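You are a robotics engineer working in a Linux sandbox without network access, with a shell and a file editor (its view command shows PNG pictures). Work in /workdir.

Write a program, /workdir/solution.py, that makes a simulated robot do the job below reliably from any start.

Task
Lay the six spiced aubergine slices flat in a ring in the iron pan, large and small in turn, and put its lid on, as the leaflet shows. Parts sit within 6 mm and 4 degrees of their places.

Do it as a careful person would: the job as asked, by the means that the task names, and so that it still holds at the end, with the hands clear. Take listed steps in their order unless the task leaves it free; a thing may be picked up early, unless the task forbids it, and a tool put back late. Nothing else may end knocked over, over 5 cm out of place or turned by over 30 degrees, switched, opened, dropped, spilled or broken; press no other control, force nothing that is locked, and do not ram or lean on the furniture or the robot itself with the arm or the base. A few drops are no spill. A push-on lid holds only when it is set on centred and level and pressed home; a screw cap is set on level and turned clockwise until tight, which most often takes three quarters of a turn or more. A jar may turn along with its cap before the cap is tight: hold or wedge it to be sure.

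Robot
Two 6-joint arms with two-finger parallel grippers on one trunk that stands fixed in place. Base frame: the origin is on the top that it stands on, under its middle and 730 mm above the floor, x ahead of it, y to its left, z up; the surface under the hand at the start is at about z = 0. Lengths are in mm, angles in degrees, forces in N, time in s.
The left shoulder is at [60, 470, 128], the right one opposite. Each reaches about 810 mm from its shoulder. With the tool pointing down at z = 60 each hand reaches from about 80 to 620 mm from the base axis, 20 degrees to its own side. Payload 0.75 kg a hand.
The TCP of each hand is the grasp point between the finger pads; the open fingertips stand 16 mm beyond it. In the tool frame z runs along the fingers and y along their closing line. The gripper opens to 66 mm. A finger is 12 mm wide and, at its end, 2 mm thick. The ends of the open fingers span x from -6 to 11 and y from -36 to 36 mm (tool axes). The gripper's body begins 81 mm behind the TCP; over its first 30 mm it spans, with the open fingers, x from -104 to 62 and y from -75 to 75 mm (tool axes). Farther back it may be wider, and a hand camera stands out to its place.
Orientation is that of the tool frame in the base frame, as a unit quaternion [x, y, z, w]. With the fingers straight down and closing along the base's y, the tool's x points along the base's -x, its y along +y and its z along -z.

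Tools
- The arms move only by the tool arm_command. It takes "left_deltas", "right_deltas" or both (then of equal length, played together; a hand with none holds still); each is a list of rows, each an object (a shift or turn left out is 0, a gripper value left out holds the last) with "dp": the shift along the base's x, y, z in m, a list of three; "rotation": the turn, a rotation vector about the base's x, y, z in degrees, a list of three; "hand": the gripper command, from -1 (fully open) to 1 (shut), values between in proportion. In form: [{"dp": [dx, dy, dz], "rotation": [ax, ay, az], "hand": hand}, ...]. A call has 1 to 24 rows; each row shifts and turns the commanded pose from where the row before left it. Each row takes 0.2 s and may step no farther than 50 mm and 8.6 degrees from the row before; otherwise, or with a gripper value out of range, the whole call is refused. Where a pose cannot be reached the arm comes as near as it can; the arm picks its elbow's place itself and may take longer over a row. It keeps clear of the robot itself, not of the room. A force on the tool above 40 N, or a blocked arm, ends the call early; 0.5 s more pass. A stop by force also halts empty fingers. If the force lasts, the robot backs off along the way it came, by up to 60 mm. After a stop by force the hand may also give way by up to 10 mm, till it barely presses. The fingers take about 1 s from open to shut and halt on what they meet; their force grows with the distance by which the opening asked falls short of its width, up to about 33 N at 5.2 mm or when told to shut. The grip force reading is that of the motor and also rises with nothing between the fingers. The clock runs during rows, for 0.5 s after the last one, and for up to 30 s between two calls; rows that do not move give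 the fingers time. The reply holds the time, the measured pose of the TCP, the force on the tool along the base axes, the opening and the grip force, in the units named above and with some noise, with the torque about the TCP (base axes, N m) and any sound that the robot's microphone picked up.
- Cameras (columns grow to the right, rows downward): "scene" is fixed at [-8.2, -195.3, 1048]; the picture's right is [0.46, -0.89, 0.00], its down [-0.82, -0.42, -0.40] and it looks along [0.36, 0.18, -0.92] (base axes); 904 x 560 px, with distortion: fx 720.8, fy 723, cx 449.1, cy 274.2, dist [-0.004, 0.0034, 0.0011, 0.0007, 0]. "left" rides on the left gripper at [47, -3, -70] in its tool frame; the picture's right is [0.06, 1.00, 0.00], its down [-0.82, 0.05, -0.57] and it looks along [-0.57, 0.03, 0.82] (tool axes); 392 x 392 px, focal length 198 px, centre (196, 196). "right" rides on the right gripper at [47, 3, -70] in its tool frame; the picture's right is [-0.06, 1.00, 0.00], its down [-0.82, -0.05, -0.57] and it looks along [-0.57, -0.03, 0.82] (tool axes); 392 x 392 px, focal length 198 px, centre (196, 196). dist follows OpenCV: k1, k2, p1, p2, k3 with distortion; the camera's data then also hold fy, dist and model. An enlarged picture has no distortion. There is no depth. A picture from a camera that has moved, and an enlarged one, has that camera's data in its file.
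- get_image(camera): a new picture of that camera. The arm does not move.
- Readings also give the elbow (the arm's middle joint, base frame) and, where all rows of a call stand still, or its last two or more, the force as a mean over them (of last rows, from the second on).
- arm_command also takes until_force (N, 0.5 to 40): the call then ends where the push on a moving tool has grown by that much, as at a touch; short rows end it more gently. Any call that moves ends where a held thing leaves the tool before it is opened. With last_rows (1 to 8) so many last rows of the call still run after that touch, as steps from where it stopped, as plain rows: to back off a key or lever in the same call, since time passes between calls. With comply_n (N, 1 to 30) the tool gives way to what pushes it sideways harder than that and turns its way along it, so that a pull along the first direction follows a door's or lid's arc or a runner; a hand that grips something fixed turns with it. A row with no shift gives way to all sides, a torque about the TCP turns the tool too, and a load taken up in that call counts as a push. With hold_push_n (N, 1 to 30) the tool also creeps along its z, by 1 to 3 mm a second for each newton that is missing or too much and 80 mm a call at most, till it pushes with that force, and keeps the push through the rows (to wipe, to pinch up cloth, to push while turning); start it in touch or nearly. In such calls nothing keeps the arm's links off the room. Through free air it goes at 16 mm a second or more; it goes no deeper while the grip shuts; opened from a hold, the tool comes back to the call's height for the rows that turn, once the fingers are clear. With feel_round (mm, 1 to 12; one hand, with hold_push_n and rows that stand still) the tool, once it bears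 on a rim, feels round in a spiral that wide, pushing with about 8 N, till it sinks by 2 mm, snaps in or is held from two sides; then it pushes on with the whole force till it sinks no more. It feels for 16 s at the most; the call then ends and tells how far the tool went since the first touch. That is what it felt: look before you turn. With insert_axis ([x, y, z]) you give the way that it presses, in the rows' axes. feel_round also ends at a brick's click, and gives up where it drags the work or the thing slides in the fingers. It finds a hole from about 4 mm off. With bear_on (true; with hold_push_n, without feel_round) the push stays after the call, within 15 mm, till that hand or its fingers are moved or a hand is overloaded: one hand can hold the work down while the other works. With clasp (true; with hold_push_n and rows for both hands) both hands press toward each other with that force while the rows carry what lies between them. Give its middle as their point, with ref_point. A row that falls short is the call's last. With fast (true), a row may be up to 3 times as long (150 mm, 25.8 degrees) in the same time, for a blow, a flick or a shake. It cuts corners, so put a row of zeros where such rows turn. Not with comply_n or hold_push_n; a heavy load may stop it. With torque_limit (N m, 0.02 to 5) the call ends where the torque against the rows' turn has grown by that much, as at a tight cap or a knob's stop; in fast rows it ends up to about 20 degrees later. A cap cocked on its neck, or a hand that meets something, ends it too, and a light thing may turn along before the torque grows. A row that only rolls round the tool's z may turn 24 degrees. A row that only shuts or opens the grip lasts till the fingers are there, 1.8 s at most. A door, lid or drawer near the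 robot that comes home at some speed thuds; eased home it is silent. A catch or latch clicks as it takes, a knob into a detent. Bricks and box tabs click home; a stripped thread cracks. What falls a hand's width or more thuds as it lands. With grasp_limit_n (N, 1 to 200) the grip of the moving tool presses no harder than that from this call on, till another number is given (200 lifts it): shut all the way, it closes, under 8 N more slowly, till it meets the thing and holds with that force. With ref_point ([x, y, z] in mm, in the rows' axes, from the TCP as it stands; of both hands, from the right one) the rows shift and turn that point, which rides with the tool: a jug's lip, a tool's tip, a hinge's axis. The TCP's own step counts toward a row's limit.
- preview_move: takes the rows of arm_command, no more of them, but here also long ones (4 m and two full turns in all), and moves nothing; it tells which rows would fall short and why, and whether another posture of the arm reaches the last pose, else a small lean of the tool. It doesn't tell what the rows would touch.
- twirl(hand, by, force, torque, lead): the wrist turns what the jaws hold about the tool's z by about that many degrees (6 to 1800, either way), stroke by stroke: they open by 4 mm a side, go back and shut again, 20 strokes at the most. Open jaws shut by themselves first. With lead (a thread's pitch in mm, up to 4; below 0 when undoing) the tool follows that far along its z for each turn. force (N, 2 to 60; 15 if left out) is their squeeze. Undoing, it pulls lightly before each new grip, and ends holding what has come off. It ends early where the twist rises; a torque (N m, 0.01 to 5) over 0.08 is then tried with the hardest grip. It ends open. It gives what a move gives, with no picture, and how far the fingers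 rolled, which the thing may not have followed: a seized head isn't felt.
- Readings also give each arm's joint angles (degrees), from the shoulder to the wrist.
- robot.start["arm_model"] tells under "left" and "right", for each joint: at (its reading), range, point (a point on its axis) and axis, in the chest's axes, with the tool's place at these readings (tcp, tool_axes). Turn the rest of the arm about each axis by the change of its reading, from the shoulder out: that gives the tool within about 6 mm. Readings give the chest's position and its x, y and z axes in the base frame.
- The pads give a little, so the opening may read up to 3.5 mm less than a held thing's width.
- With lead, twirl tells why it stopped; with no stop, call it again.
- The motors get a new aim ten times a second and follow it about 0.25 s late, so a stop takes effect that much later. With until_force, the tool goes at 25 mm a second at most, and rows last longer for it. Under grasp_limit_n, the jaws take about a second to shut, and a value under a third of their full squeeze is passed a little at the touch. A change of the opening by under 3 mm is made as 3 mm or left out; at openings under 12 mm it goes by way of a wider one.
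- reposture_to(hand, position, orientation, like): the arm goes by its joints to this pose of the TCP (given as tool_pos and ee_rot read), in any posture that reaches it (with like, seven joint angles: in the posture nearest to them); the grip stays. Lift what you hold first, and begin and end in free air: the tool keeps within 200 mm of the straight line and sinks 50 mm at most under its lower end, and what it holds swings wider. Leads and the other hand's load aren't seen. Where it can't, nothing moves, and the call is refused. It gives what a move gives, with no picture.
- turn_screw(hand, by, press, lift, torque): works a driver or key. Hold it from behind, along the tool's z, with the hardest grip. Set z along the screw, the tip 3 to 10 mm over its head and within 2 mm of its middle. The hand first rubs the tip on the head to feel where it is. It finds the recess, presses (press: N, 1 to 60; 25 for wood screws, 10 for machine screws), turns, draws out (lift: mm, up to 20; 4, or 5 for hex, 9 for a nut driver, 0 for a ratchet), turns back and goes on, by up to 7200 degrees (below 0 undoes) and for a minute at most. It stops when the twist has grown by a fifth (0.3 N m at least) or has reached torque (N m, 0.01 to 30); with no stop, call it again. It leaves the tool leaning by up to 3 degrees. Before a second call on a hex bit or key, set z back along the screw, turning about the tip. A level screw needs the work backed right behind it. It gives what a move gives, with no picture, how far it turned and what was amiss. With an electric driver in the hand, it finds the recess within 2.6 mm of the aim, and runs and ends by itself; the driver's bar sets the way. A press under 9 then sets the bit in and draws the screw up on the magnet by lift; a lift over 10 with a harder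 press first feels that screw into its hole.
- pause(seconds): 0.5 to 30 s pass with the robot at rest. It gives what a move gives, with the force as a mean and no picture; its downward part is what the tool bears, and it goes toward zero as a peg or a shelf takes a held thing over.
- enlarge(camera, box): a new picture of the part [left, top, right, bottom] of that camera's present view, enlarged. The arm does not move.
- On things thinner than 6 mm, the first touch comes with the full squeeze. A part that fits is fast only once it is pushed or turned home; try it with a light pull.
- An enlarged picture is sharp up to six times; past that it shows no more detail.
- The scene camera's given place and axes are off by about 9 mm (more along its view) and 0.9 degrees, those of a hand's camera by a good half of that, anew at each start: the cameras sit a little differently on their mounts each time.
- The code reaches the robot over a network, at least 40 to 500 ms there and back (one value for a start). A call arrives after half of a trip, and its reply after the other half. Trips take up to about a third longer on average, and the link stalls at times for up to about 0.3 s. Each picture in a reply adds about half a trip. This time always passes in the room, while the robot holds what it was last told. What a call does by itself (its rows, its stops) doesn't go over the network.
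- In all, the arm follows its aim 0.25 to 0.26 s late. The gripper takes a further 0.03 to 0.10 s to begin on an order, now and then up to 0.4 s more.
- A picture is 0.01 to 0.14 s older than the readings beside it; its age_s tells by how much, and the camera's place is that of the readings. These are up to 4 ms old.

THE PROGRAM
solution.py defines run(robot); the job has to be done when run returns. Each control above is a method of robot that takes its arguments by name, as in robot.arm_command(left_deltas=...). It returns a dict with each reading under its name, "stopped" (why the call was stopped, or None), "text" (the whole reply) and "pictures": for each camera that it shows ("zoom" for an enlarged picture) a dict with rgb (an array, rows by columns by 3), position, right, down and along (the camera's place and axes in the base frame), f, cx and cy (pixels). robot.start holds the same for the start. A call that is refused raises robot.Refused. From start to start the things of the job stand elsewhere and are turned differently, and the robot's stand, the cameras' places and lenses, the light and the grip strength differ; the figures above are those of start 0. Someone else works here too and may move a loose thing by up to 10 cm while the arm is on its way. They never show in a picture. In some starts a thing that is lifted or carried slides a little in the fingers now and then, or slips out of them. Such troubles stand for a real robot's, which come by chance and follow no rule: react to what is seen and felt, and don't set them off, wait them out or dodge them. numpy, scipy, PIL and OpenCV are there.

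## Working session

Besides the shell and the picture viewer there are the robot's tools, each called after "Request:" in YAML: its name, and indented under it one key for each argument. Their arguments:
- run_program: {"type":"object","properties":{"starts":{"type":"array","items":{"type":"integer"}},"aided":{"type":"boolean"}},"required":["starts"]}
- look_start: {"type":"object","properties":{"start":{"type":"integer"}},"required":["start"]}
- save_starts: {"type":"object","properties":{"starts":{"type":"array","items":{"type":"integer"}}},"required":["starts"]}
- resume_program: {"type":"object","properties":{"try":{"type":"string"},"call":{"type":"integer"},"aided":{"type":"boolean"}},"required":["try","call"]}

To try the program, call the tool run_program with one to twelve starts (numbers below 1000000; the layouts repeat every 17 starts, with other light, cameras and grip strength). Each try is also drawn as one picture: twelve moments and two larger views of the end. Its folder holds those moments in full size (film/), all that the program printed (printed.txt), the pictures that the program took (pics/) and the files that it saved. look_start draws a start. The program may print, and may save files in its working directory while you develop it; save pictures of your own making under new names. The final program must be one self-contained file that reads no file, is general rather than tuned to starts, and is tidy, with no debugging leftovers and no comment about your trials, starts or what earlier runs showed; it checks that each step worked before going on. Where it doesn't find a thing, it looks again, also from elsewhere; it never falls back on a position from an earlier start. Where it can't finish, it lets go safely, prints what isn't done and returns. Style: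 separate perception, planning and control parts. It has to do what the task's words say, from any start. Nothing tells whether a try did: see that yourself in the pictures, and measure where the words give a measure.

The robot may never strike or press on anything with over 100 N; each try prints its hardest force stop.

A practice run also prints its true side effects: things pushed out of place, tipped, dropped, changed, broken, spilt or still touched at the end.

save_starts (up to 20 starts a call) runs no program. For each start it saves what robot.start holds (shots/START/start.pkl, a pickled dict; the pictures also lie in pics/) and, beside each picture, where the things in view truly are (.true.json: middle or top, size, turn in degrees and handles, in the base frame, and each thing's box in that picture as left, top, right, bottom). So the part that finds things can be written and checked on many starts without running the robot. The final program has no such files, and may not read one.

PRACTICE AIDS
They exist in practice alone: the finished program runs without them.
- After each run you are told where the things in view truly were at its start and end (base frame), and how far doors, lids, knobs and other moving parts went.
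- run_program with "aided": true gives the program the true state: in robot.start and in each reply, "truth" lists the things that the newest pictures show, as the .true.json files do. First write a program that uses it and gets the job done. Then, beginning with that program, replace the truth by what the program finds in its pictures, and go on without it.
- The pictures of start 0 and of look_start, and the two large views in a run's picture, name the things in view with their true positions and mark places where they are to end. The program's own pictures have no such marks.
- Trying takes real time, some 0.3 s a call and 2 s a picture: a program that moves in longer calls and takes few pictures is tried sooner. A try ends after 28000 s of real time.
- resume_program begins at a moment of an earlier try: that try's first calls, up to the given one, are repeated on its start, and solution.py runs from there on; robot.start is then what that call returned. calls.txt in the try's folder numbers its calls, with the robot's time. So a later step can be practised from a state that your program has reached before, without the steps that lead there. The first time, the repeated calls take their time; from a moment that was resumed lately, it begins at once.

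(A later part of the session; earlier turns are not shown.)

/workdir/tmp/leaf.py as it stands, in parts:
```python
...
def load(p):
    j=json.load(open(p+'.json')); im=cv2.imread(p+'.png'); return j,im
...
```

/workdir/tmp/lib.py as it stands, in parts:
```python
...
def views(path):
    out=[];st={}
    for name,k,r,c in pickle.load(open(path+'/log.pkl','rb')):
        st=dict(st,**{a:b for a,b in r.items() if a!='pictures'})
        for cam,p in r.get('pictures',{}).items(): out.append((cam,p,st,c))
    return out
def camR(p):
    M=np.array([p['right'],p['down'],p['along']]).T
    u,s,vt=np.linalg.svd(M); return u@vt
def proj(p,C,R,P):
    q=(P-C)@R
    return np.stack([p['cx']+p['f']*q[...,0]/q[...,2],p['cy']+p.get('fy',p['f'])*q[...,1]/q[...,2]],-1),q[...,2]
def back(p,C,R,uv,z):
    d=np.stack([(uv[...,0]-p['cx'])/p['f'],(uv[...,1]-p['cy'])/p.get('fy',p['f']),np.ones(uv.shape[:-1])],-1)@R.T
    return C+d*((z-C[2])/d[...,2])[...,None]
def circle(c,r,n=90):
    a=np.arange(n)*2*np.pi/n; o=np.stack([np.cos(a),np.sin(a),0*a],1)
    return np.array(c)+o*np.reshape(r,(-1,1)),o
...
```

View /workdir/tmp/s.png

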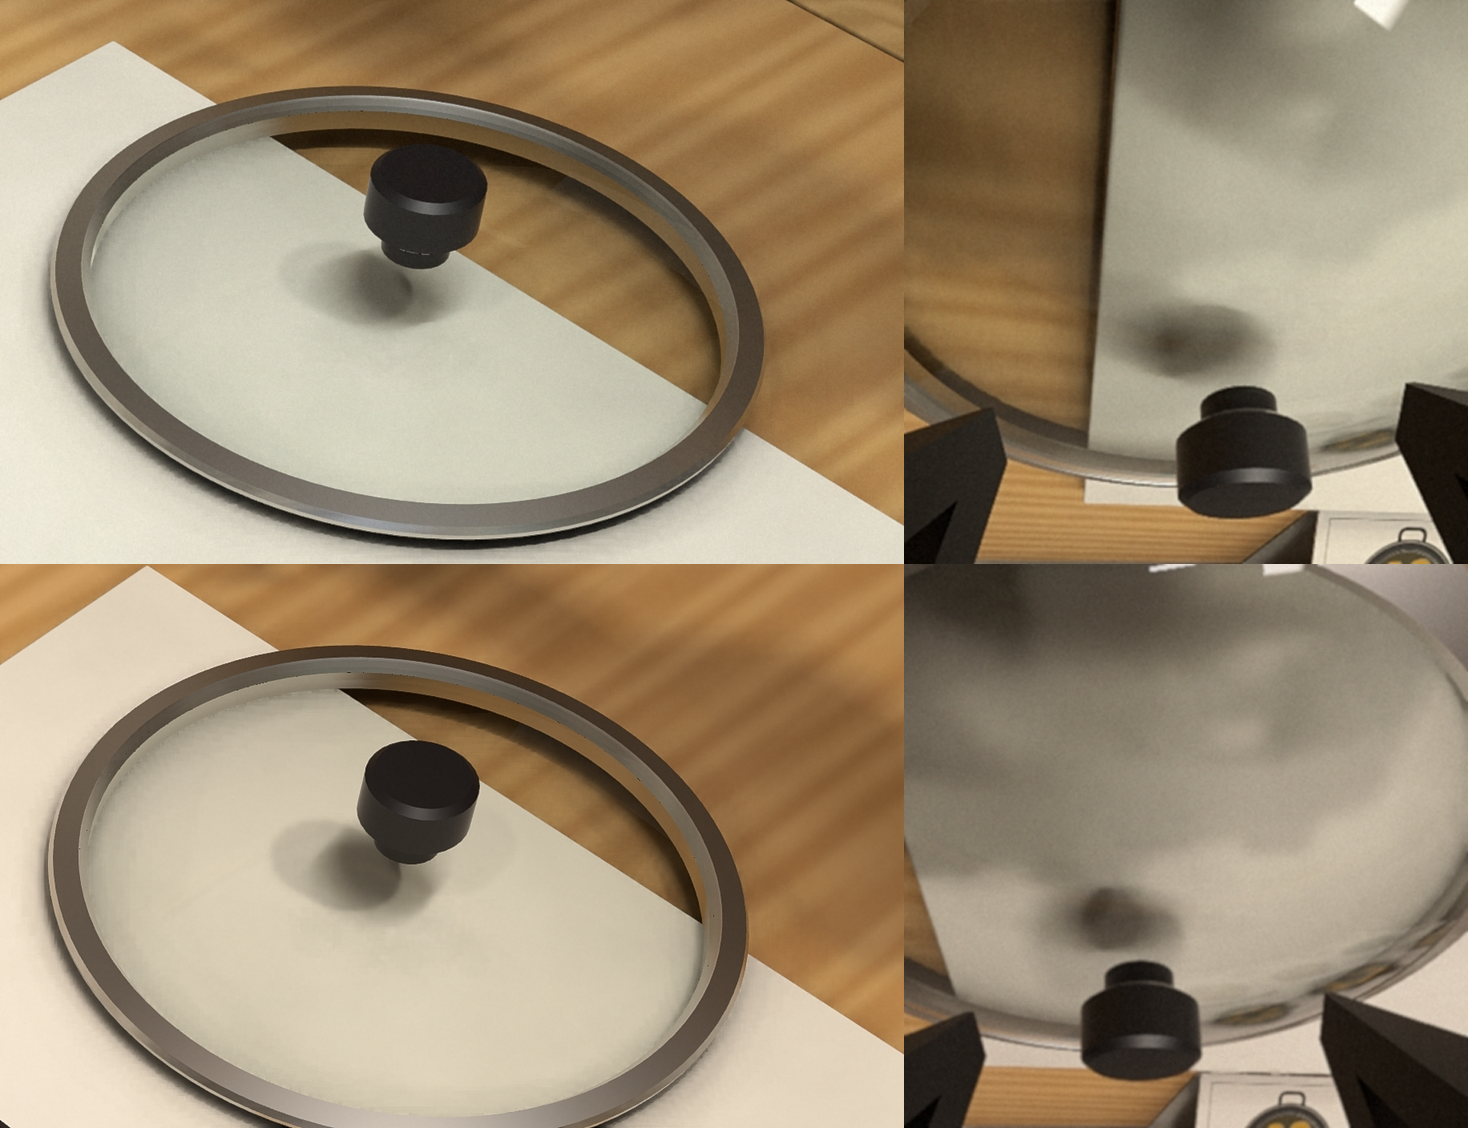

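```bash
cd /workdir; cat > tmp/a9.py <<'E'
import sys,json; sys.path.insert(0,'tmp')
from lib import *
for run in('runs/007_start5','runs/007_start2'):
  for name,k,r,c in pickle.load(open(run+'/log.pkl','rb')):
    if name=='arm_command': print(r['right_tool_pos'],r['right_joint angles'],r['right_elbow'],r['right_wrist_force'],r['stopped'])
out=[]
for run,lid in(('runs/007_start2',(349,-352)),('runs/007_start5',(344,-324))):
    p=[v for v in views(run) if v[0]=='zoom'][0][1]; C=np.array(p['position']); R=camR(p)
    F=p['rgb'].astype('f4').mean(2)
    # knob outline
    m=(F<62).astype('u1'); m=cv2.morphologyEx(m,cv2.MORPH_CLOSE,np.ones((5,5)))
    sel={2:[(54,283),(100,178),(200,112),(360,86),(540,112),(690,196),(762,300),(745,425),(640,505),(470,535),(250,492),(110,402)],5:[]}
    out.append((p,C,R))
p,C,R=out[0]
# hand-picked points, start 2
outer=np.array([(51,286),(103,174),(215,105),(360,86),(530,108),(686,190),(764,312),(747,428)],float)
inner=np.array([(82,280),(270,110),(370,97),(706,404),(735,335),(450,504),(250,465),(600,481),(130,378)],float)
top=np.array([(370,170),(428,143),(487,176),(428,202)],float)
def f(x):
    Rr=R@Rot.from_rotvec([x[0],x[1],0],degrees=True).as_matrix(); r=[]
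    for uv,z,rad in((outer,x[2],125.5),(inner,x[3],x[4]),(top,74,x[5])):
        r.append(np.linalg.norm(back(p,C+R[:,2]*x[6],Rr,uv,z)[:,:2]-[349,-352],axis=1)-rad)
    return np.r_[np.concatenate(r),x[6]/30]
r=least_squares(f,[0,0,22,26,112,18,0]); print(r.x,r.fun)
x=r.x; Rr=R@Rot.from_rotvec([x[0],x[1],0],degrees=True).as_matrix(); Cc=C+R[:,2]*x[6]
im=cv2.resize(p['rgb'],None,fx=2,fy=2,interpolation=cv2.INTER_CUBIC); im=(255*(im/255.)**.7).astype('u1')
for z,rad,n in((x[2],125.5,90),(x[3],x[4],90),(74,x[5],30),(71,20,30),(53,20,30),(43,11,20),(12,113,90)):
    for u in proj(p,Cc,Rr,circle([349,-352,z],rad,n)[0])[0]: cv2.circle(im,(int(2*u[0]),int(2*u[1])),1,(255,0,0) if z!=12 else (0,0,255),-1)
cv2.imwrite('tmp/s.png',im[100:,50:1600,::-1])
E
python3 tmp/a9.py
```

```text
[285.0, -326.0, 200.2] [33.0, -16.9, 0.0, 113.1, -0.4, 84.1, 32.9] [35.2, -486.0, 432.2] [3.0, 1.2, 1.1] None
[283.2, -363.9, 153.6] [23.9, -32.9, 0.0, 136.6, 2.4, 56.2, -7.2] [-42.9, -516.1, 411.9] [2.2, 1.1, 0.8] None
[312.2, -353.4, 113.9] [18.3, -22.1, 0.0, 137.2, 12.4, 47.2, -34.0] [5.0, -488.0, 428.1] [-0.6, 1.1, 1.4] None
[341.6, -327.9, 130.1] [26.7, -5.0, 0.0, 114.9, 0.2, 70.1, -18.1] [90.1, -455.1, 432.0] [-2.3, -1.6, -0.8] None
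[362.6, -307.6, 169.1] [28.1, -1.8, 0.0, 103.6, 0.2, 78.4, -16.6] [104.0, -445.9, 430.0] [-2.7, -1.3, -0.5] None
[270.0, -346.8, 102.4] [45.1, -36.6, 0.0, 154.9, -33.8, 33.8, 54.2] [-33.0, -563.0, 403.9] [-0.2, 0.1, -2.4] stopped in row 10 (right hand): the arm was blocked (upper arm on something outside); the commanded pose is now the measured one
[291.2, -322.6, 206.1] [31.8, -13.9, 0.0, 109.2, 1.0, 87.7, 32.0] [48.0, -477.0, 434.1] [-2.7, -0.4, -1.2] None
[292.1, -352.6, 202.4] [27.1, -18.5, 0.0, 114.1, -0.3, 84.4, 27.1] [26.1, -488.0, 430.9] [3.0, 1.0, 0.6] None
[289.1, -391.6, 153.6] [14.6, -33.7, 0.0, 137.1, 6.3, 57.3, -18.0] [-53.0, -499.0, 410.9] [2.6, 1.6, 0.7] None
[315.7, -382.9, 112.6] [10.1, -22.5, 0.0, 137.8, 15.7, 49.3, -43.6] [1.1, -480.8, 428.1] [-1.4, -0.1, 0.1] None
[345.7, -356.1, 130.3] [21.4, -6.3, 0.0, 116.3, 0.5, 70.2, -23.6] [84.1, -460.0, 433.0] [-3.3, -2.1, -1.8] None
[366.4, -335.4, 170.0] [23.4, -3.5, 0.0, 105.2, 0.5, 78.4, -21.6] [97.9, -454.0, 431.1] [-3.7, -2.3, -1.7] None
[270.5, -375.0, 104.8] [36.3, -43.9, 0.0, 159.3, -29.3, 29.6, 42.5] [-73.1, -567.9, 385.1] [2.0, -0.5, 0.6] None
[286.6, -352.8, 200.3] [27.7, -19.4, 0.0, 115.3, -0.4, 84.1, 27.1] [20.9, -490.1, 430.9] [-3.5, -1.6, -1.8] None
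[ -0.32   0.73  21.97  23.73 113.88  18.46   9.08] [ 0.03 -2.38  0.35 -0.45  1.7   0.37 -1.17  2.3   0.79 -0.88  1.57 -2.02 -0.76  0.16  1.58 -0.18 -0.26  1.57 -1.46  1.29 -1.39  0.3 ]
```

View /workdir/tmp/s.png

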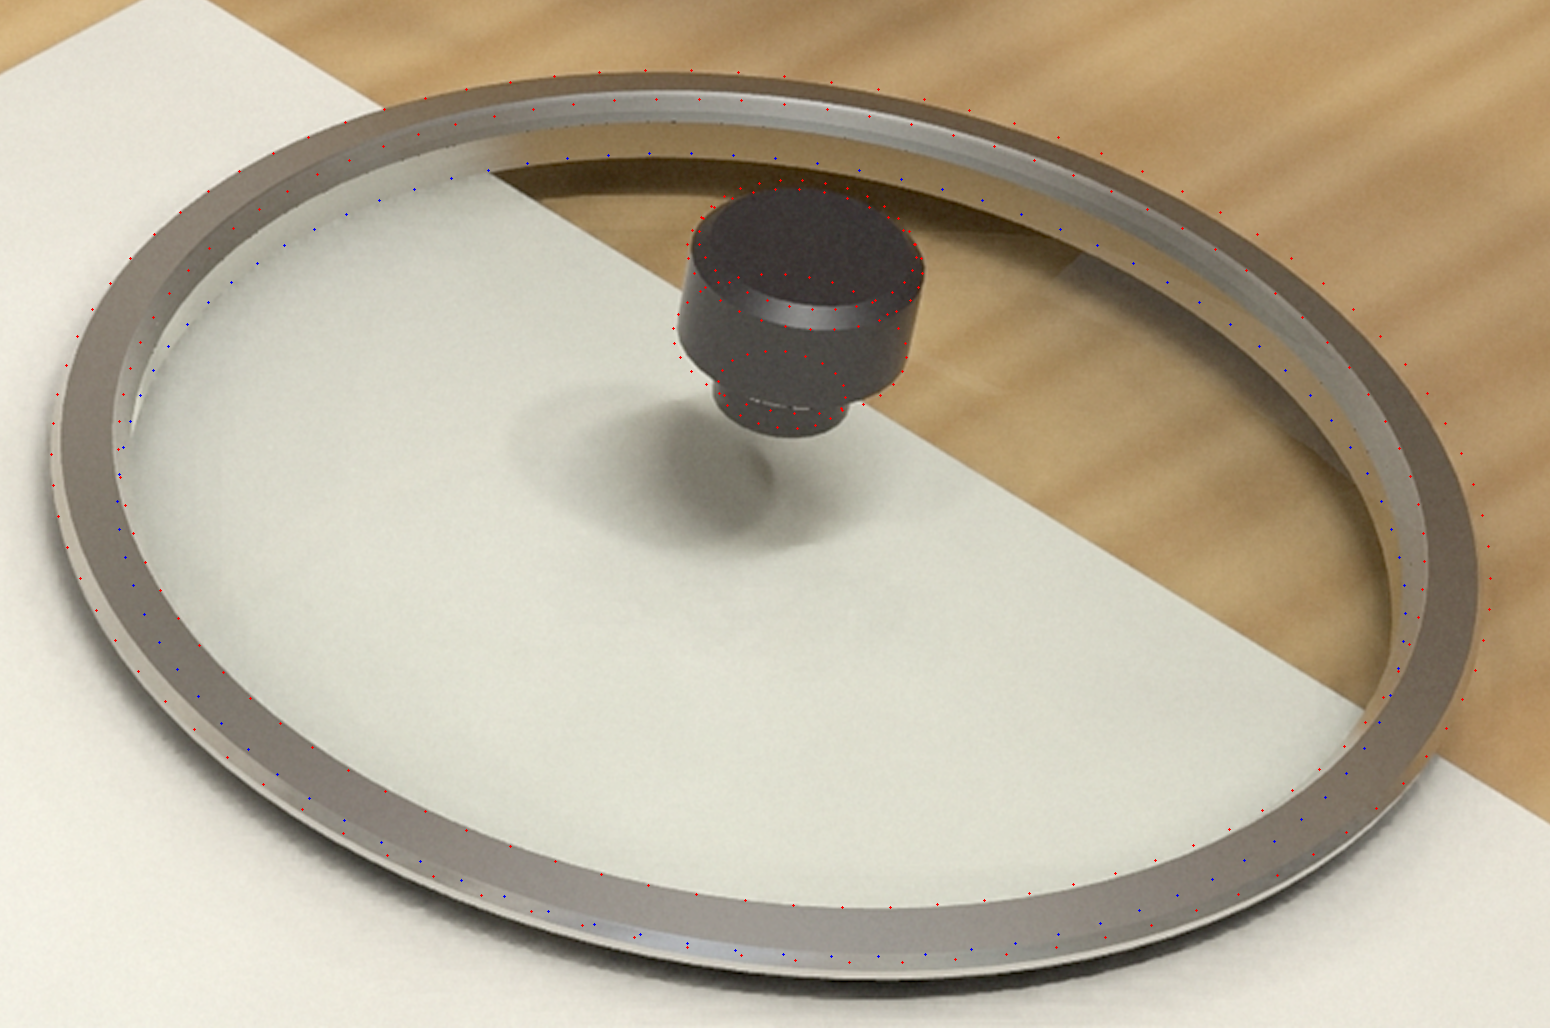

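```bash
cd /workdir; ls -la . tmp runs; cat tmp/lib.py; cat tmp/exp_head.py
```

```text
.:
total 32
drwxr-xr-x  7 agent agent 4096 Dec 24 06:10 .
drwxr-xr-x 22 root  root  4096 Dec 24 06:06 ..
drwxr-xr-x  2 agent agent 4096 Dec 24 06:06 pics
drwxr-xr-x 10 agent agent 4096 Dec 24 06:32 runs
drwxr-xr-x 19 agent agent 4096 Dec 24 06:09 shots
-rw-r--r--  1 agent agent 2514 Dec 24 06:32 solution.py
drwxr-xr-x  3 agent agent 4096 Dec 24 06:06 start0
drwxr-xr-x  2 agent agent 4096 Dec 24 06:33 tmp

runs:
total 40
drwxr-xr-x 10 agent agent 4096 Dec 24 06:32 .
drwxr-xr-x  7 agent agent 4096 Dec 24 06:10 ..
drwxr-xr-x  3 agent agent 4096 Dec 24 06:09 002_start1
drwxr-xr-x  4 agent agent 4096 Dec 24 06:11 003_start0
drwxr-xr-x  4 agent agent 4096 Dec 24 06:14 004_start0
drwxr-xr-x  4 agent agent 4096 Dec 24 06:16 005_start15
drwxr-xr-x  4 agent agent 4096 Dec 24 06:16 005_start4
drwxr-xr-x  4 agent agent 4096 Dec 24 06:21 006_start15
drwxr-xr-x  4 agent agent 4096 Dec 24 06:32 007_start2
drwxr-xr-x  4 agent agent 4096 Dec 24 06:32 007_start5

tmp:
total 42960
drwxr-xr-x 2 agent agent     4096 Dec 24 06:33 .
drwxr-xr-x 7 agent agent     4096 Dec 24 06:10 ..
-rw-r--r-- 1 agent agent      817 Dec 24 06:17 a1.py
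-rw-r--r-- 1 agent agent     2331 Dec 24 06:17 a2.py
-rw-r--r-- 1 agent agent      589 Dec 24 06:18 a3.py
-rw-r--r-- 1 agent agent      417 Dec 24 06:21 a4.py
-rw-r--r-- 1 agent agent      535 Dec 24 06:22 a5.py
-rw-r--r-- 1 agent agent     3657 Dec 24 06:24 a6.py
-rw-r--r-- 1 agent agent     5118 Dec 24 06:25 a7.py
-rw-r--r-- 1 agent agent     1252 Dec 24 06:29 a8.py
-rw-r--r-- 1 agent agent     1926 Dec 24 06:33 a9.py
-rw-r--r-- 1 agent agent     1524 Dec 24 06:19 exp_head.py
-rw-r--r-- 1 agent agent     3167 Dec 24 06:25 fing.pkl
-rw-r--r-- 1 agent agent  2338378 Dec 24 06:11 leaf.png
-rw-r--r-- 1 agent agent     1997 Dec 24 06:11 leaf.py
-rw-r--r-- 1 agent agent     2884 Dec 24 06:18 lib.py
-rw-r--r-- 1 agent agent  3089198 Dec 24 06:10 m0.png
-rw-r--r-- 1 agent agent  2693168 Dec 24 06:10 m1.png
-rw-r--r-- 1 agent agent      854 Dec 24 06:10 mont.py
-rw-r--r-- 1 agent agent 21360404 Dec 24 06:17 poses.pkl
-rw-r--r-- 1 agent agent  1529429 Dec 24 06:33 s.png
-rw-r--r-- 1 agent agent  3425222 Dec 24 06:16 s2.png
-rw-r--r-- 1 agent agent  4597032 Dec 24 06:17 s_15.png
-rw-r--r-- 1 agent agent  4867478 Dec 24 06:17 s_t4.png
-rw-r--r-- 1 agent agent      594 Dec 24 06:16 sheet.py
import numpy as np, cv2, pickle
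from scipy.spatial.transform import Rotation as Rot
from scipy.optimize import least_squares
from scipy.ndimage import map_coordinates, gaussian_filter1d
np.set_printoptions(suppress=True,precision=2,linewidth=200)
def views(path):
    out=[];st={}
    for name,k,r,c in pickle.load(open(path+'/log.pkl','rb')):
        st=dict(st,**{a:b for a,b in r.items() if a!='pictures'})
        for cam,p in r.get('pictures',{}).items(): out.append((cam,p,st,c))
    return out
def camR(p):
    M=np.array([p['right'],p['down'],p['along']]).T
    u,s,vt=np.linalg.svd(M); return u@vt
def proj(p,C,R,P):
    q=(P-C)@R
    return np.stack([p['cx']+p['f']*q[...,0]/q[...,2],p['cy']+p.get('fy',p['f'])*q[...,1]/q[...,2]],-1),q[...,2]
def back(p,C,R,uv,z):
    d=np.stack([(uv[...,0]-p['cx'])/p['f'],(uv[...,1]-p['cy'])/p.get('fy',p['f']),np.ones(uv.shape[:-1])],-1)@R.T
    return C+d*((z-C[2])/d[...,2])[...,None]
def circle(c,r,n=90):
    a=np.arange(n)*2*np.pi/n; o=np.stack([np.cos(a),np.sin(a),0*a],1)
    return np.array(c)+o*np.reshape(r,(-1,1)),o
def edges(F,p,C,R,P,O,w,ok=None):
    """F falls from inside to outside"""
    uv,z=proj(p,C,R,P); T=np.cross([0,0,1],O)
    t=proj(p,C,R,P+T*0.1)[0]-uv; o=proj(p,C,R,P+O*0.1)[0]-uv
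    n=np.stack([t[:,1],-t[:,0]],1); n/=np.linalg.norm(n,axis=1)[:,None]; n*=np.sign((n*o).sum(1))[:,None]
    s=np.arange(-w-2,w+2.01,0.5)
    S=uv[:,None]+s[None,:,None]*n[:,None]
    H,W=F.shape
    good=(z>10)&(S[...,0].min(1)>1)&(S[...,0].max(1)<W-1)&(S[...,1].min(1)>1)&(S[...,1].max(1)<H-1)
    v=map_coordinates(F,[S[...,1]-.5,S[...,0]-.5],order=1,mode='nearest')
    g=-gaussian_filter1d(v,1.6,axis=1,order=1)[:,4:-4]*2
    k=np.clip(g.argmax(1),1,g.shape[1]-2); i=np.arange(len(k))
    a,b,c=g[i,k-1],g[i,k],g[i,k+1]
    d=s[4:-4][k]+0.5*np.clip(0.5*(a-c)/np.minimum(a-2*b+c,-1e-9),-1,1)
    m=uv+d[:,None]*n
    if ok is not None:
        good&=ok[np.clip(m[:,1].astype(int),0,H-1),np.clip(m[:,0].astype(int),0,W-1)]
    return m,n,b*good
def feats(rgb):
    f=rgb.astype('f4')
    r,g,b=f[...,0],f[...,1],f[...,2]
    return dict(yel=np.sqrt(np.maximum((r+g)/2-b,0))*8,dark=-f.mean(2),oil=cv2.GaussianBlur(100*((r+g)/2-b)/((r+g)/2+b+10),(0,0),1))
J=[0,1,3,4,5,6]
def fk(m,q,full=False):
    R=np.eye(3); t=np.array([0,0,128.]); ax=[];pt=[]
    for i,j in enumerate(J):
        a=np.array(m['axis'][j]); a=a/np.linalg.norm(a); p=np.array(m['point'][j])
        ax.append(R@a); pt.append(R@p+t)
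        Q=Rot.from_rotvec(a*(q[i]-m['at'][j]),degrees=True).as_matrix()
        t=t+R@(p-Q@p); R=R@Q
    u,s,vt=np.linalg.svd(np.array(m['tool_axes']).T)
    if full: return R@np.array(m['tcp'])+t,R@u@vt,np.array(ax),np.array(pt)
    return R@np.array(m['tcp'])+t,R@u@vt
def ik(m,p,R,q0):
    def f(q):
        a,B=fk(m,q); return np.r_[a-p,Rot.from_matrix(B@R.T).as_rotvec(degrees=True)*3]
    return least_squares(f,q0).x
import numpy as np, cv2, time, pickle
from scipy.spatial.transform import Rotation as Rot
LOG=[]
DOWN=Rot.from_quat([0,1,0,0])
def ori(yaw,lean): return Rot.from_euler('ZY',[yaw,-lean],degrees=True)*DOWN
def run(robot):
    st=dict(robot.start)
    LOG.append(('start',{},dict(robot.start),None))
    cmd={h:[np.array(st[h+'_tool_pos']),Rot.from_quat(st[h+'_ee_rot'])] for h in('left','right')}
    def call(name,**k):
        r=getattr(robot,name)(**k)
        st.update(r)
        LOG.append((name,k,{a:b for a,b in r.items()},{h:(cmd[h][0].copy(),cmd[h][1].as_quat()) for h in cmd}))
        if r['stopped']: print('STOP',r['stopped'])
        return r
    def go(h,p,yaw=0,lean=0,hold=3,hand=None,step=30,**k):
        R=ori(yaw,lean)
        d=np.array(p,float)-cmd[h][0]; rv=(R*cmd[h][1].inv()).as_rotvec(degrees=True)
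        n=int(max(1,np.ceil(np.linalg.norm(d)/step),np.ceil(np.linalg.norm(rv)/7)))
        rows=[dict(dp=list(d/n/1000),rotation=list(rv/n))]*n+[dict(dp=[0,0,0])]*hold
        if hand is not None: rows=[dict(r,hand=hand) for r in rows]
        cmd[h]=[np.array(p,float),R]
        while rows:
            r=call('arm_command',**{h+'_deltas':rows[:24]},**k); rows=rows[24:]
        return r
    def pic(h): return call('get_image',camera=h)['pictures'][h]
    def zoom(h,b): call('enlarge',camera=h,box=b)
    T={t['name']:t for t in st['truth']}
    pan=np.array(T['iron pan']['centre'])*[1,1,0]; tray=np.array(T['slice tray']['centre'])*[1,1,0]; lid=np.array(T['domed pan lid']['centre'])*[1,1,0]
```

```bash
cd /workdir; cat tmp/a6.py; echo ------; cat tmp/a7.py; echo -----; cat tmp/a9.py; echo ----; cat solution.py
```

```text
import sys; sys.path.insert(0,'tmp')
from lib import *
from scipy.sparse import lil_matrix
# groups: (start,hand) -> list of (pic,width)
G={}
def mount(p,st,h):
    Rt=Rot.from_quat(st[h+'_ee_rot']).as_matrix(); t=np.array(st[h+'_tool_pos'])
    return Rt.T@(p['position']-t),Rt.T@camR(p)
for s in range(17):
    d=pickle.load(open(f'shots/{s}/start.pkl','rb'))
    for h in('left','right'): G[s,h]=[mount(d['pictures'][h],d,h),[(d['pictures'][h],d[h+'_width'])]]
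for run,s in(('runs/005_start4',4),('runs/005_start15',15),('runs/006_start15',15)):
    ms=[]
    for cam,p,st,c in views(run):
        if cam=='left':
            ms.append(mount(p,st,cam)[0])
            if 15<st['left_width']<60: G[s,cam][1].append((p,st['left_width']))
    print(run,ms[0],np.mean(ms[1:],0),np.std(ms[1:],0))
keys=list(G)
# model: half-opening-relative y
M0=np.array([[19,17,-25],[5,2,16],[5,0,16],[-4,0,16],[-4,0,16],[-22,1,-38.]])
def pts(M,w,sg):
    out=[];T=[]
    for (a,b),n,lo,hi in(((0,1),24,0.1,0.95),((2,3),5,0.25,0.75),((4,5),24,0.05,0.9)):
        t=np.linspace(lo,hi,n)[:,None]; out.append(M[a]*(1-t)+M[b]*t); T.append(np.repeat([M[b]-M[a]],n,0))
    P=np.vstack(out); T=np.vstack(T)
    return (P+[0,w/2,0])*[1,sg,1],T*[1,sg,1]
def pose(m,x): return m[0]+x[:3],m[1]@Rot.from_rotvec(x[3:],degrees=True).as_matrix()
def meas(p,C,R,M,w,W):
    F=np.log(p['rgb'].astype('f4').mean(2)+25); out=[]
    for sg in(-1,1):
        P,T=pts(M,w,sg); uv=proj(p,C,R,P)[0]; t=proj(p,C,R,P+T*.01)[0]-uv
        n=np.stack([t[:,1],-t[:,0]],1)*-sg; n/=np.linalg.norm(n,axis=1)[:,None]
        s=np.arange(-W-2,W+2.01,.5); S=uv[:,None]+s[None,:,None]*n[:,None]
        good=(S.min((1,2))>1)&(S.max((1,2))<391)
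        v=map_coordinates(p['rgb'].astype('f4').mean(2),[S[...,1]-.5,S[...,0]-.5],order=1,mode='nearest')
        g=gaussian_filter1d(v,1.6,axis=1,order=1)[:,4:-4]*2
        g2=g/(v[:,4:-4]+10)
        k=np.clip(g.argmax(1),1,g.shape[1]-2); i=np.arange(len(k)); a,b,c=g[i,k-1],g[i,k],g[i,k+1]
        d=s[4:-4][k]+.5*np.clip(.5*(a-c)/np.minimum(a-2*b+c,-1e-9),-1,1)
        out.append((uv+d[:,None]*n,n,good&(b>4)))
    return [np.concatenate(o) for o in zip(*out)]
X=np.zeros((len(keys),6)); M=M0.copy()
for it,W in enumerate((22,14,8,5,3,3)):
    D=[[meas(p,*pose(G[k][0],X[i]),M,w,W) for p,w in G[k][1]] for i,k in enumerate(keys)]
    def res(z,split=False):
        M=z[:18].reshape(6,3); X=z[18:].reshape(-1,6); r=[]
        for i,k in enumerate(keys):
            C,R=pose(G[k][0],X[i]); ri=[]
            for (p,w),(m,n,ok) in zip(G[k][1],D[i]):
                P=np.vstack([pts(M,w,sg)[0] for sg in(-1,1)])
                e=((proj(p,C,R,P)[0]-m)*n).sum(1)[ok]; c=W/5
                ri.append(np.sign(e)*c*np.sqrt(np.log1p((e/c)**2))/0.7)
            ri.append(X[i]/[4,4,4,.35,.35,.35]); r.append(np.concatenate(ri))
        r.append(np.r_[((M-M0)/np.array([[9,9,.01],[9,9,.01],[9,.05,.01],[9,.05,.01],[9,9,.01],[9,9,.01]])).ravel(),(M[1]-M[2])[0]/.05,((M[1]-M[2])[1]-1.7)/.5,(M[4]-M[3])[:2]/.1])
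        return r if split else np.concatenate(r)
    z=np.r_[M.ravel(),X.ravel()]; rs=res(z,True); S=lil_matrix((sum(map(len,rs)),len(z))); o=0
    for i,r in enumerate(rs):
        S[o:o+len(r),:18]=1
        if i<len(keys): S[o:o+len(r),18+6*i:24+6*i]=1
        o+=len(r)
    r=least_squares(res,z,jac_sparsity=S,x_scale='jac',max_nfev=25,tr_options=dict(atol=1e-10,btol=1e-10)); M=r.x[:18].reshape(6,3); X=r.x[18:].reshape(-1,6)
    print(W,np.median(abs(r.fun))*.7,r.cost)
print(M); print(X.mean(0),X.std(0)); print(X[:12])
print([round(float(np.median(abs(r))*.7),2) for r in res(r.x,True)])
pickle.dump((M,dict(zip(keys,X))),open('tmp/fing.pkl','wb'))
------
import sys; sys.path.insert(0,'tmp')
from lib import *
M,XM=pickle.load(open('tmp/fing.pkl','rb'))
SL=[(263,297,0),(263,213,1),(351,213,0),(439,297,1),(439,213,0),(351,297,1)]
def fmask(p,C,R,w):
    m=np.zeros((392,392),'u1')
    for sg in(-1,1):
        P=(np.array([M[0]+(M[0]-M[1])*.3,M[1],M[2],M[3],M[5],[-22,20,-50],[10,40,-40]])+[0,w/2,0])*[1,sg,1]
        cv2.fillPoly(m,[proj(p,C,R,P)[0].round().astype(int)],1)
    return cv2.dilate(m,np.ones((9,9)))==0
def handle(zh,C,L=152.5,hw=30):
    P=[];O=[]
    for e in(-1,1):
        for c,t in [((y*e,sx*hw),(1,0,0)) for sx in(-1,1) for y in np.linspace(127,139,4)]+[((L*e,x),(0,1,0)) for x in np.linspace(-16,16,5)]:
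            c=np.array([356+c[0],c[1],zh]); n=np.cross(t,c-C); n/=np.linalg.norm(n)
            for s in(-1,1): P.append(c+4*s*n); O.append(np.cross(t,[0,0,1])*np.sign(np.cross(t,[0,0,1])@n*s))
    return np.array(P),np.array(O,float)
def model(g,C):
    return [(circle([x,y,34],g[k],36),'yel',4,1) for x,y,k in SL]+[(circle([356,0,g[2]],122.5,120),'dark',6,0),(circle([356,0,g[3]],g[4],120),'oil',1.5,0),(handle(g[5],C,g[6],g[7]),'dark',6,0)]
g=np.array([27,21.3,62,18,100,57,152.5,30])
D=[];keys=[]
for run,s in(('runs/005_start4',4),('runs/005_start15',15),('runs/006_start15',15)):
    V=views(run); am=V[0][2]['arm_model']
    for cam,p,st,c in V[3:]:
        if cam not in('left','right') or st[cam+'_width']<65: continue
        if cam=='right' and (p['position'][1]<-100 or run[5:8]=='006'): continue
        h=cam; Rt=Rot.from_quat(st[h+'_ee_rot']).as_matrix(); t=np.array(st[h+'_tool_pos']); x=XM[s,h]
        Cm=Rt.T@(p['position']-t)+x[:3]; Rm=Rt.T@camR(p)@Rot.from_rotvec(x[3:],degrees=True).as_matrix()
        q=np.array(st[h+'_joint angles'])[J]; _,_,ax,pt=fk(am[h],q,True)
        if (s,h) not in keys: keys.append((s,h))
        D.append(dict(k=keys.index((s,h)),p=p,t=t,Rt=Rt,Cm=Cm,Rm=Rm,ax=ax,pt=pt,q=q,F=feats(p['rgb']),ok=fmask(p,Cm,Rm,66),h=h,s=s))
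def tool(d,dq,j):
    t,R=d['t'],d['Rt']
    for i in range(5,-1,-1):
        Q=Rot.from_rotvec(d['ax'][i]*dq[i],degrees=True).as_matrix(); t=d['pt'][i]+Q@(t-d['pt'][i]); R=Q@R
    return t+j[:3],Rot.from_rotvec(j[3:],degrees=True).as_matrix()@R
def dqs(d,th):
    dq=th[:6].copy(); w=d['pt'][4]
    dq[1]+=th[6]*(np.hypot(*(w-d['pt'][1])[:2])/500-.8); dq[2]+=th[7]*(np.hypot(*(w-d['pt'][2])[:2])/300-.9)
    return dq
def pose(d,th,j):
    t,R=tool(d,dqs(d,th),j); return t+R@d['Cm'],R@d['Rm']
from scipy.sparse import lil_matrix
TH=np.zeros((len(keys),8)); JT=np.zeros((len(D),6)); TH[0,:6]=[0,0,0,-5,4,0]
PO=pickle.load(open('tmp/poses.pkl','rb'))
for k,run,n in((0,'runs/005_start4',[0,1,2,3,4,5,6,9]),(2,'runs/005_start15',range(9))):
    ds=[d for d in D if d['k']==k]
    def f(th): return np.concatenate([np.r_[pose(ds[i],th,np.zeros(6))[0]-PO[run][i][1],3*Rot.from_matrix(pose(ds[i],th,np.zeros(6))[1]@PO[run][i][2].T).as_rotvec(degrees=True)] for i in n]+[th])
    TH[k]=least_squares(f,np.zeros(8)).x
print(TH)
for W,sj in((16,.3),(10,.5),(6,1),(4,1),(3,1)):
    for i,d in enumerate(D):
        C,R=pose(d,TH[d['k']],JT[i]); d['C']=C; d['m']=[]
        for (P,O),f,th,lump in model(g,C):
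            m,n,s=edges(d['F'][f],d['p'],C,R,P,O,min(W,4) if len(P)==52 else W,d['ok']); sg=np.hypot(1.2,lump*1.2*197/np.linalg.norm(P-C,axis=1))
            d['m'].append((m,n,(s>th)/sg))
    def res(z,split=False):
        g=z[:8]; TH=z[8:8+8*len(keys)].reshape(-1,8); JT=z[8+8*len(keys):].reshape(-1,6); out=[]
        for i,d in enumerate(D):
            C,R=pose(d,TH[d['k']],JT[i]); r=[]
            for ((P,O),f,th,lump),(m,n,w) in zip(model(g,d['C']),d['m']):
                e=(((proj(d['p'],C,R,P)[0]-m)*n).sum(1)*w)[w>0]; c=W/5
                r.append(np.sign(e)*c*np.sqrt(np.log1p((e/c)**2)))
            r.append(JT[i]/np.array([2,2,2,.6,.6,.6])/sj); out.append(np.concatenate(r))
        out.append(np.r_[(TH/3).ravel(),(g[2]-62)/.5])
        return out if split else np.concatenate(out)
    z=np.r_[g,TH.ravel(),JT.ravel()]
    def jac(z):
        r0=res(z,True); off=np.r_[0,np.cumsum([len(r) for r in r0])]; Jm=np.zeros((off[-1],len(z))); f0=np.concatenate(r0); nb=8+8*len(keys)
        for a in range(nb):
            zz=z.copy(); zz[a]+=1e-4; Jm[:,a]=(res(zz)-f0)/1e-4
        for a in range(6):
            zz=z.copy(); zz[nb+a::6]+=1e-4; dd=(res(zz)-f0)/1e-4
            for i in range(len(D)): Jm[off[i]:off[i+1],nb+6*i+a]=dd[off[i]:off[i+1]]
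        return Jm
    r=least_squares(res,z,jac,max_nfev=5,x_scale='jac'); z=r.x
    g=z[:8]; TH=z[8:8+8*len(keys)].reshape(-1,8); JT=z[8+8*len(keys):].reshape(-1,6); print(W,r.cost,g)
print(keys);print(TH)
for i,d in enumerate(D): print(d['s'],d['h'][0],d['t'].round(),JT[i].round(1),len(res(z,True)[i]) if 0 else '',d['q'].round())
ims=[]
for i,d in enumerate(D[:24]):
    C,R=pose(d,TH[d['k']],JT[i]); im=d['p']['rgb'].copy(); im[~d['ok']]//=2
    for (P,O),*_ in model(g,C):
        uv,zz=proj(d['p'],C,R,P)
        for u in uv[zz>10]: cv2.circle(im,(int(u[0]),int(u[1])),0,(0,255,255),-1)
    ims.append(im)
cv2.imwrite('tmp/s.png',np.vstack([np.hstack(ims[i:i+4]) for i in range(6,18,4)])[...,::-1])
-----
import sys,json; sys.path.insert(0,'tmp')
from lib import *
for run in('runs/007_start5','runs/007_start2'):
  for name,k,r,c in pickle.load(open(run+'/log.pkl','rb')):
    if name=='arm_command': print(r['right_tool_pos'],r['right_joint angles'],r['right_elbow'],r['right_wrist_force'],r['stopped'])
out=[]
for run,lid in(('runs/007_start2',(349,-352)),('runs/007_start5',(344,-324))):
    p=[v for v in views(run) if v[0]=='zoom'][0][1]; C=np.array(p['position']); R=camR(p)
    F=p['rgb'].astype('f4').mean(2)
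    # knob outline
    m=(F<62).astype('u1'); m=cv2.morphologyEx(m,cv2.MORPH_CLOSE,np.ones((5,5)))
    sel={2:[(54,283),(100,178),(200,112),(360,86),(540,112),(690,196),(762,300),(745,425),(640,505),(470,535),(250,492),(110,402)],5:[]}
    out.append((p,C,R))
p,C,R=out[0]
# hand-picked points, start 2
outer=np.array([(51,286),(103,174),(215,105),(360,86),(530,108),(686,190),(764,312),(747,428)],float)
inner=np.array([(82,280),(270,110),(370,97),(706,404),(735,335),(450,504),(250,465),(600,481),(130,378)],float)
top=np.array([(370,170),(428,143),(487,176),(428,202)],float)
def f(x):
    Rr=R@Rot.from_rotvec([x[0],x[1],0],degrees=True).as_matrix(); r=[]
    for uv,z,rad in((outer,x[2],125.5),(inner,x[3],x[4]),(top,74,x[5])):
        r.append(np.linalg.norm(back(p,C+R[:,2]*x[6],Rr,uv,z)[:,:2]-[349,-352],axis=1)-rad)
    return np.r_[np.concatenate(r),x[6]/30]
r=least_squares(f,[0,0,22,26,112,18,0]); print(r.x,r.fun)
x=r.x; Rr=R@Rot.from_rotvec([x[0],x[1],0],degrees=True).as_matrix(); Cc=C+R[:,2]*x[6]
im=cv2.resize(p['rgb'],None,fx=2,fy=2,interpolation=cv2.INTER_CUBIC); im=(255*(im/255.)**.7).astype('u1')
for z,rad,n in((x[2],125.5,90),(x[3],x[4],90),(74,x[5],30),(71,20,30),(53,20,30),(43,11,20),(12,113,90)):
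    for u in proj(p,Cc,Rr,circle([349,-352,z],rad,n)[0])[0]: cv2.circle(im,(int(2*u[0]),int(2*u[1])),1,(255,0,0) if z!=12 else (0,0,255),-1)
cv2.imwrite('tmp/s.png',im[100:,50:1600,::-1])
----
import numpy as np, cv2, time, pickle
from scipy.spatial.transform import Rotation as Rot
LOG=[]
DOWN=Rot.from_quat([0,1,0,0])
def ori(yaw,lean): return Rot.from_euler('ZY',[yaw,-lean],degrees=True)*DOWN
def run(robot):
    st=dict(robot.start)
    LOG.append(('start',{},dict(robot.start),None))
    cmd={h:[np.array(st[h+'_tool_pos']),Rot.from_quat(st[h+'_ee_rot'])] for h in('left','right')}
    def call(name,**k):
        r=getattr(robot,name)(**k)
        st.update(r)
        LOG.append((name,k,{a:b for a,b in r.items()},{h:(cmd[h][0].copy(),cmd[h][1].as_quat()) for h in cmd}))
        if r['stopped']: print('STOP',r['stopped'])
        return r
    def go(h,p,yaw=0,lean=0,hold=3,hand=None,step=30,**k):
        R=ori(yaw,lean)
        d=np.array(p,float)-cmd[h][0]; rv=(R*cmd[h][1].inv()).as_rotvec(degrees=True)
        n=int(max(1,np.ceil(np.linalg.norm(d)/step),np.ceil(np.linalg.norm(rv)/7)))
        rows=[dict(dp=list(d/n/1000),rotation=list(rv/n))]*n+[dict(dp=[0,0,0])]*hold
        if hand is not None: rows=[dict(r,hand=hand) for r in rows]
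        cmd[h]=[np.array(p,float),R]
        while rows:
            r=call('arm_command',**{h+'_deltas':rows[:24]},**k); rows=rows[24:]
        return r
    def pic(h): return call('get_image',camera=h)['pictures'][h]
    def zoom(h,b): call('enlarge',camera=h,box=b)
    T={t['name']:t for t in st['truth']}
    pan=np.array(T['iron pan']['centre'])*[1,1,0]; tray=np.array(T['slice tray']['centre'])*[1,1,0]; lid=np.array(T['domed pan lid']['centre'])*[1,1,0]
    p=robot.start['pictures']['scene']
    def px(P):
        d=np.array(P)-p['position']; z=d@p['along']; return np.array([p['cx']+p['f']*(d@p['right'])/z,p['cy']+p['fy']*(d@p['down'])/z]),p['f']/z
    u,s=px(lid+[0,0,35]); zoom('scene',[int(v) for v in np.r_[u-s*np.array([150,100]),u+s*np.array([150,100])]])
    go('right',[lid[0]-60,lid[1],200]); pic('right')
    T={t['name']:t for t in st['truth']}; lid=np.array(T['domed pan lid']['centre'])*[1,1,0]; print(lid)
    go('right',[lid[0]-60,lid[1]-40,150],30,20); pic('right')
    T={t['name']:t for t in st['truth']}; lid=np.array(T['domed pan lid']['centre'])*[1,1,0]; print(lid)
    go('right',[lid[0]-30,lid[1]-30,110],45,20); pic('right')
    go('right',[lid[0],lid[1],130],45,0); pic('right')
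    go('right',[lid[0]+20,lid[1]+20,170],45,0); pic('right')
    go('right',[lid[0]-80,lid[1]-20,100],15,40); pic('right'); zoom('right',[100,10,300,210])
    go('right',[lid[0]-60,lid[1],200])
    pickle.dump(LOG,open('log.pkl','wb'))
```

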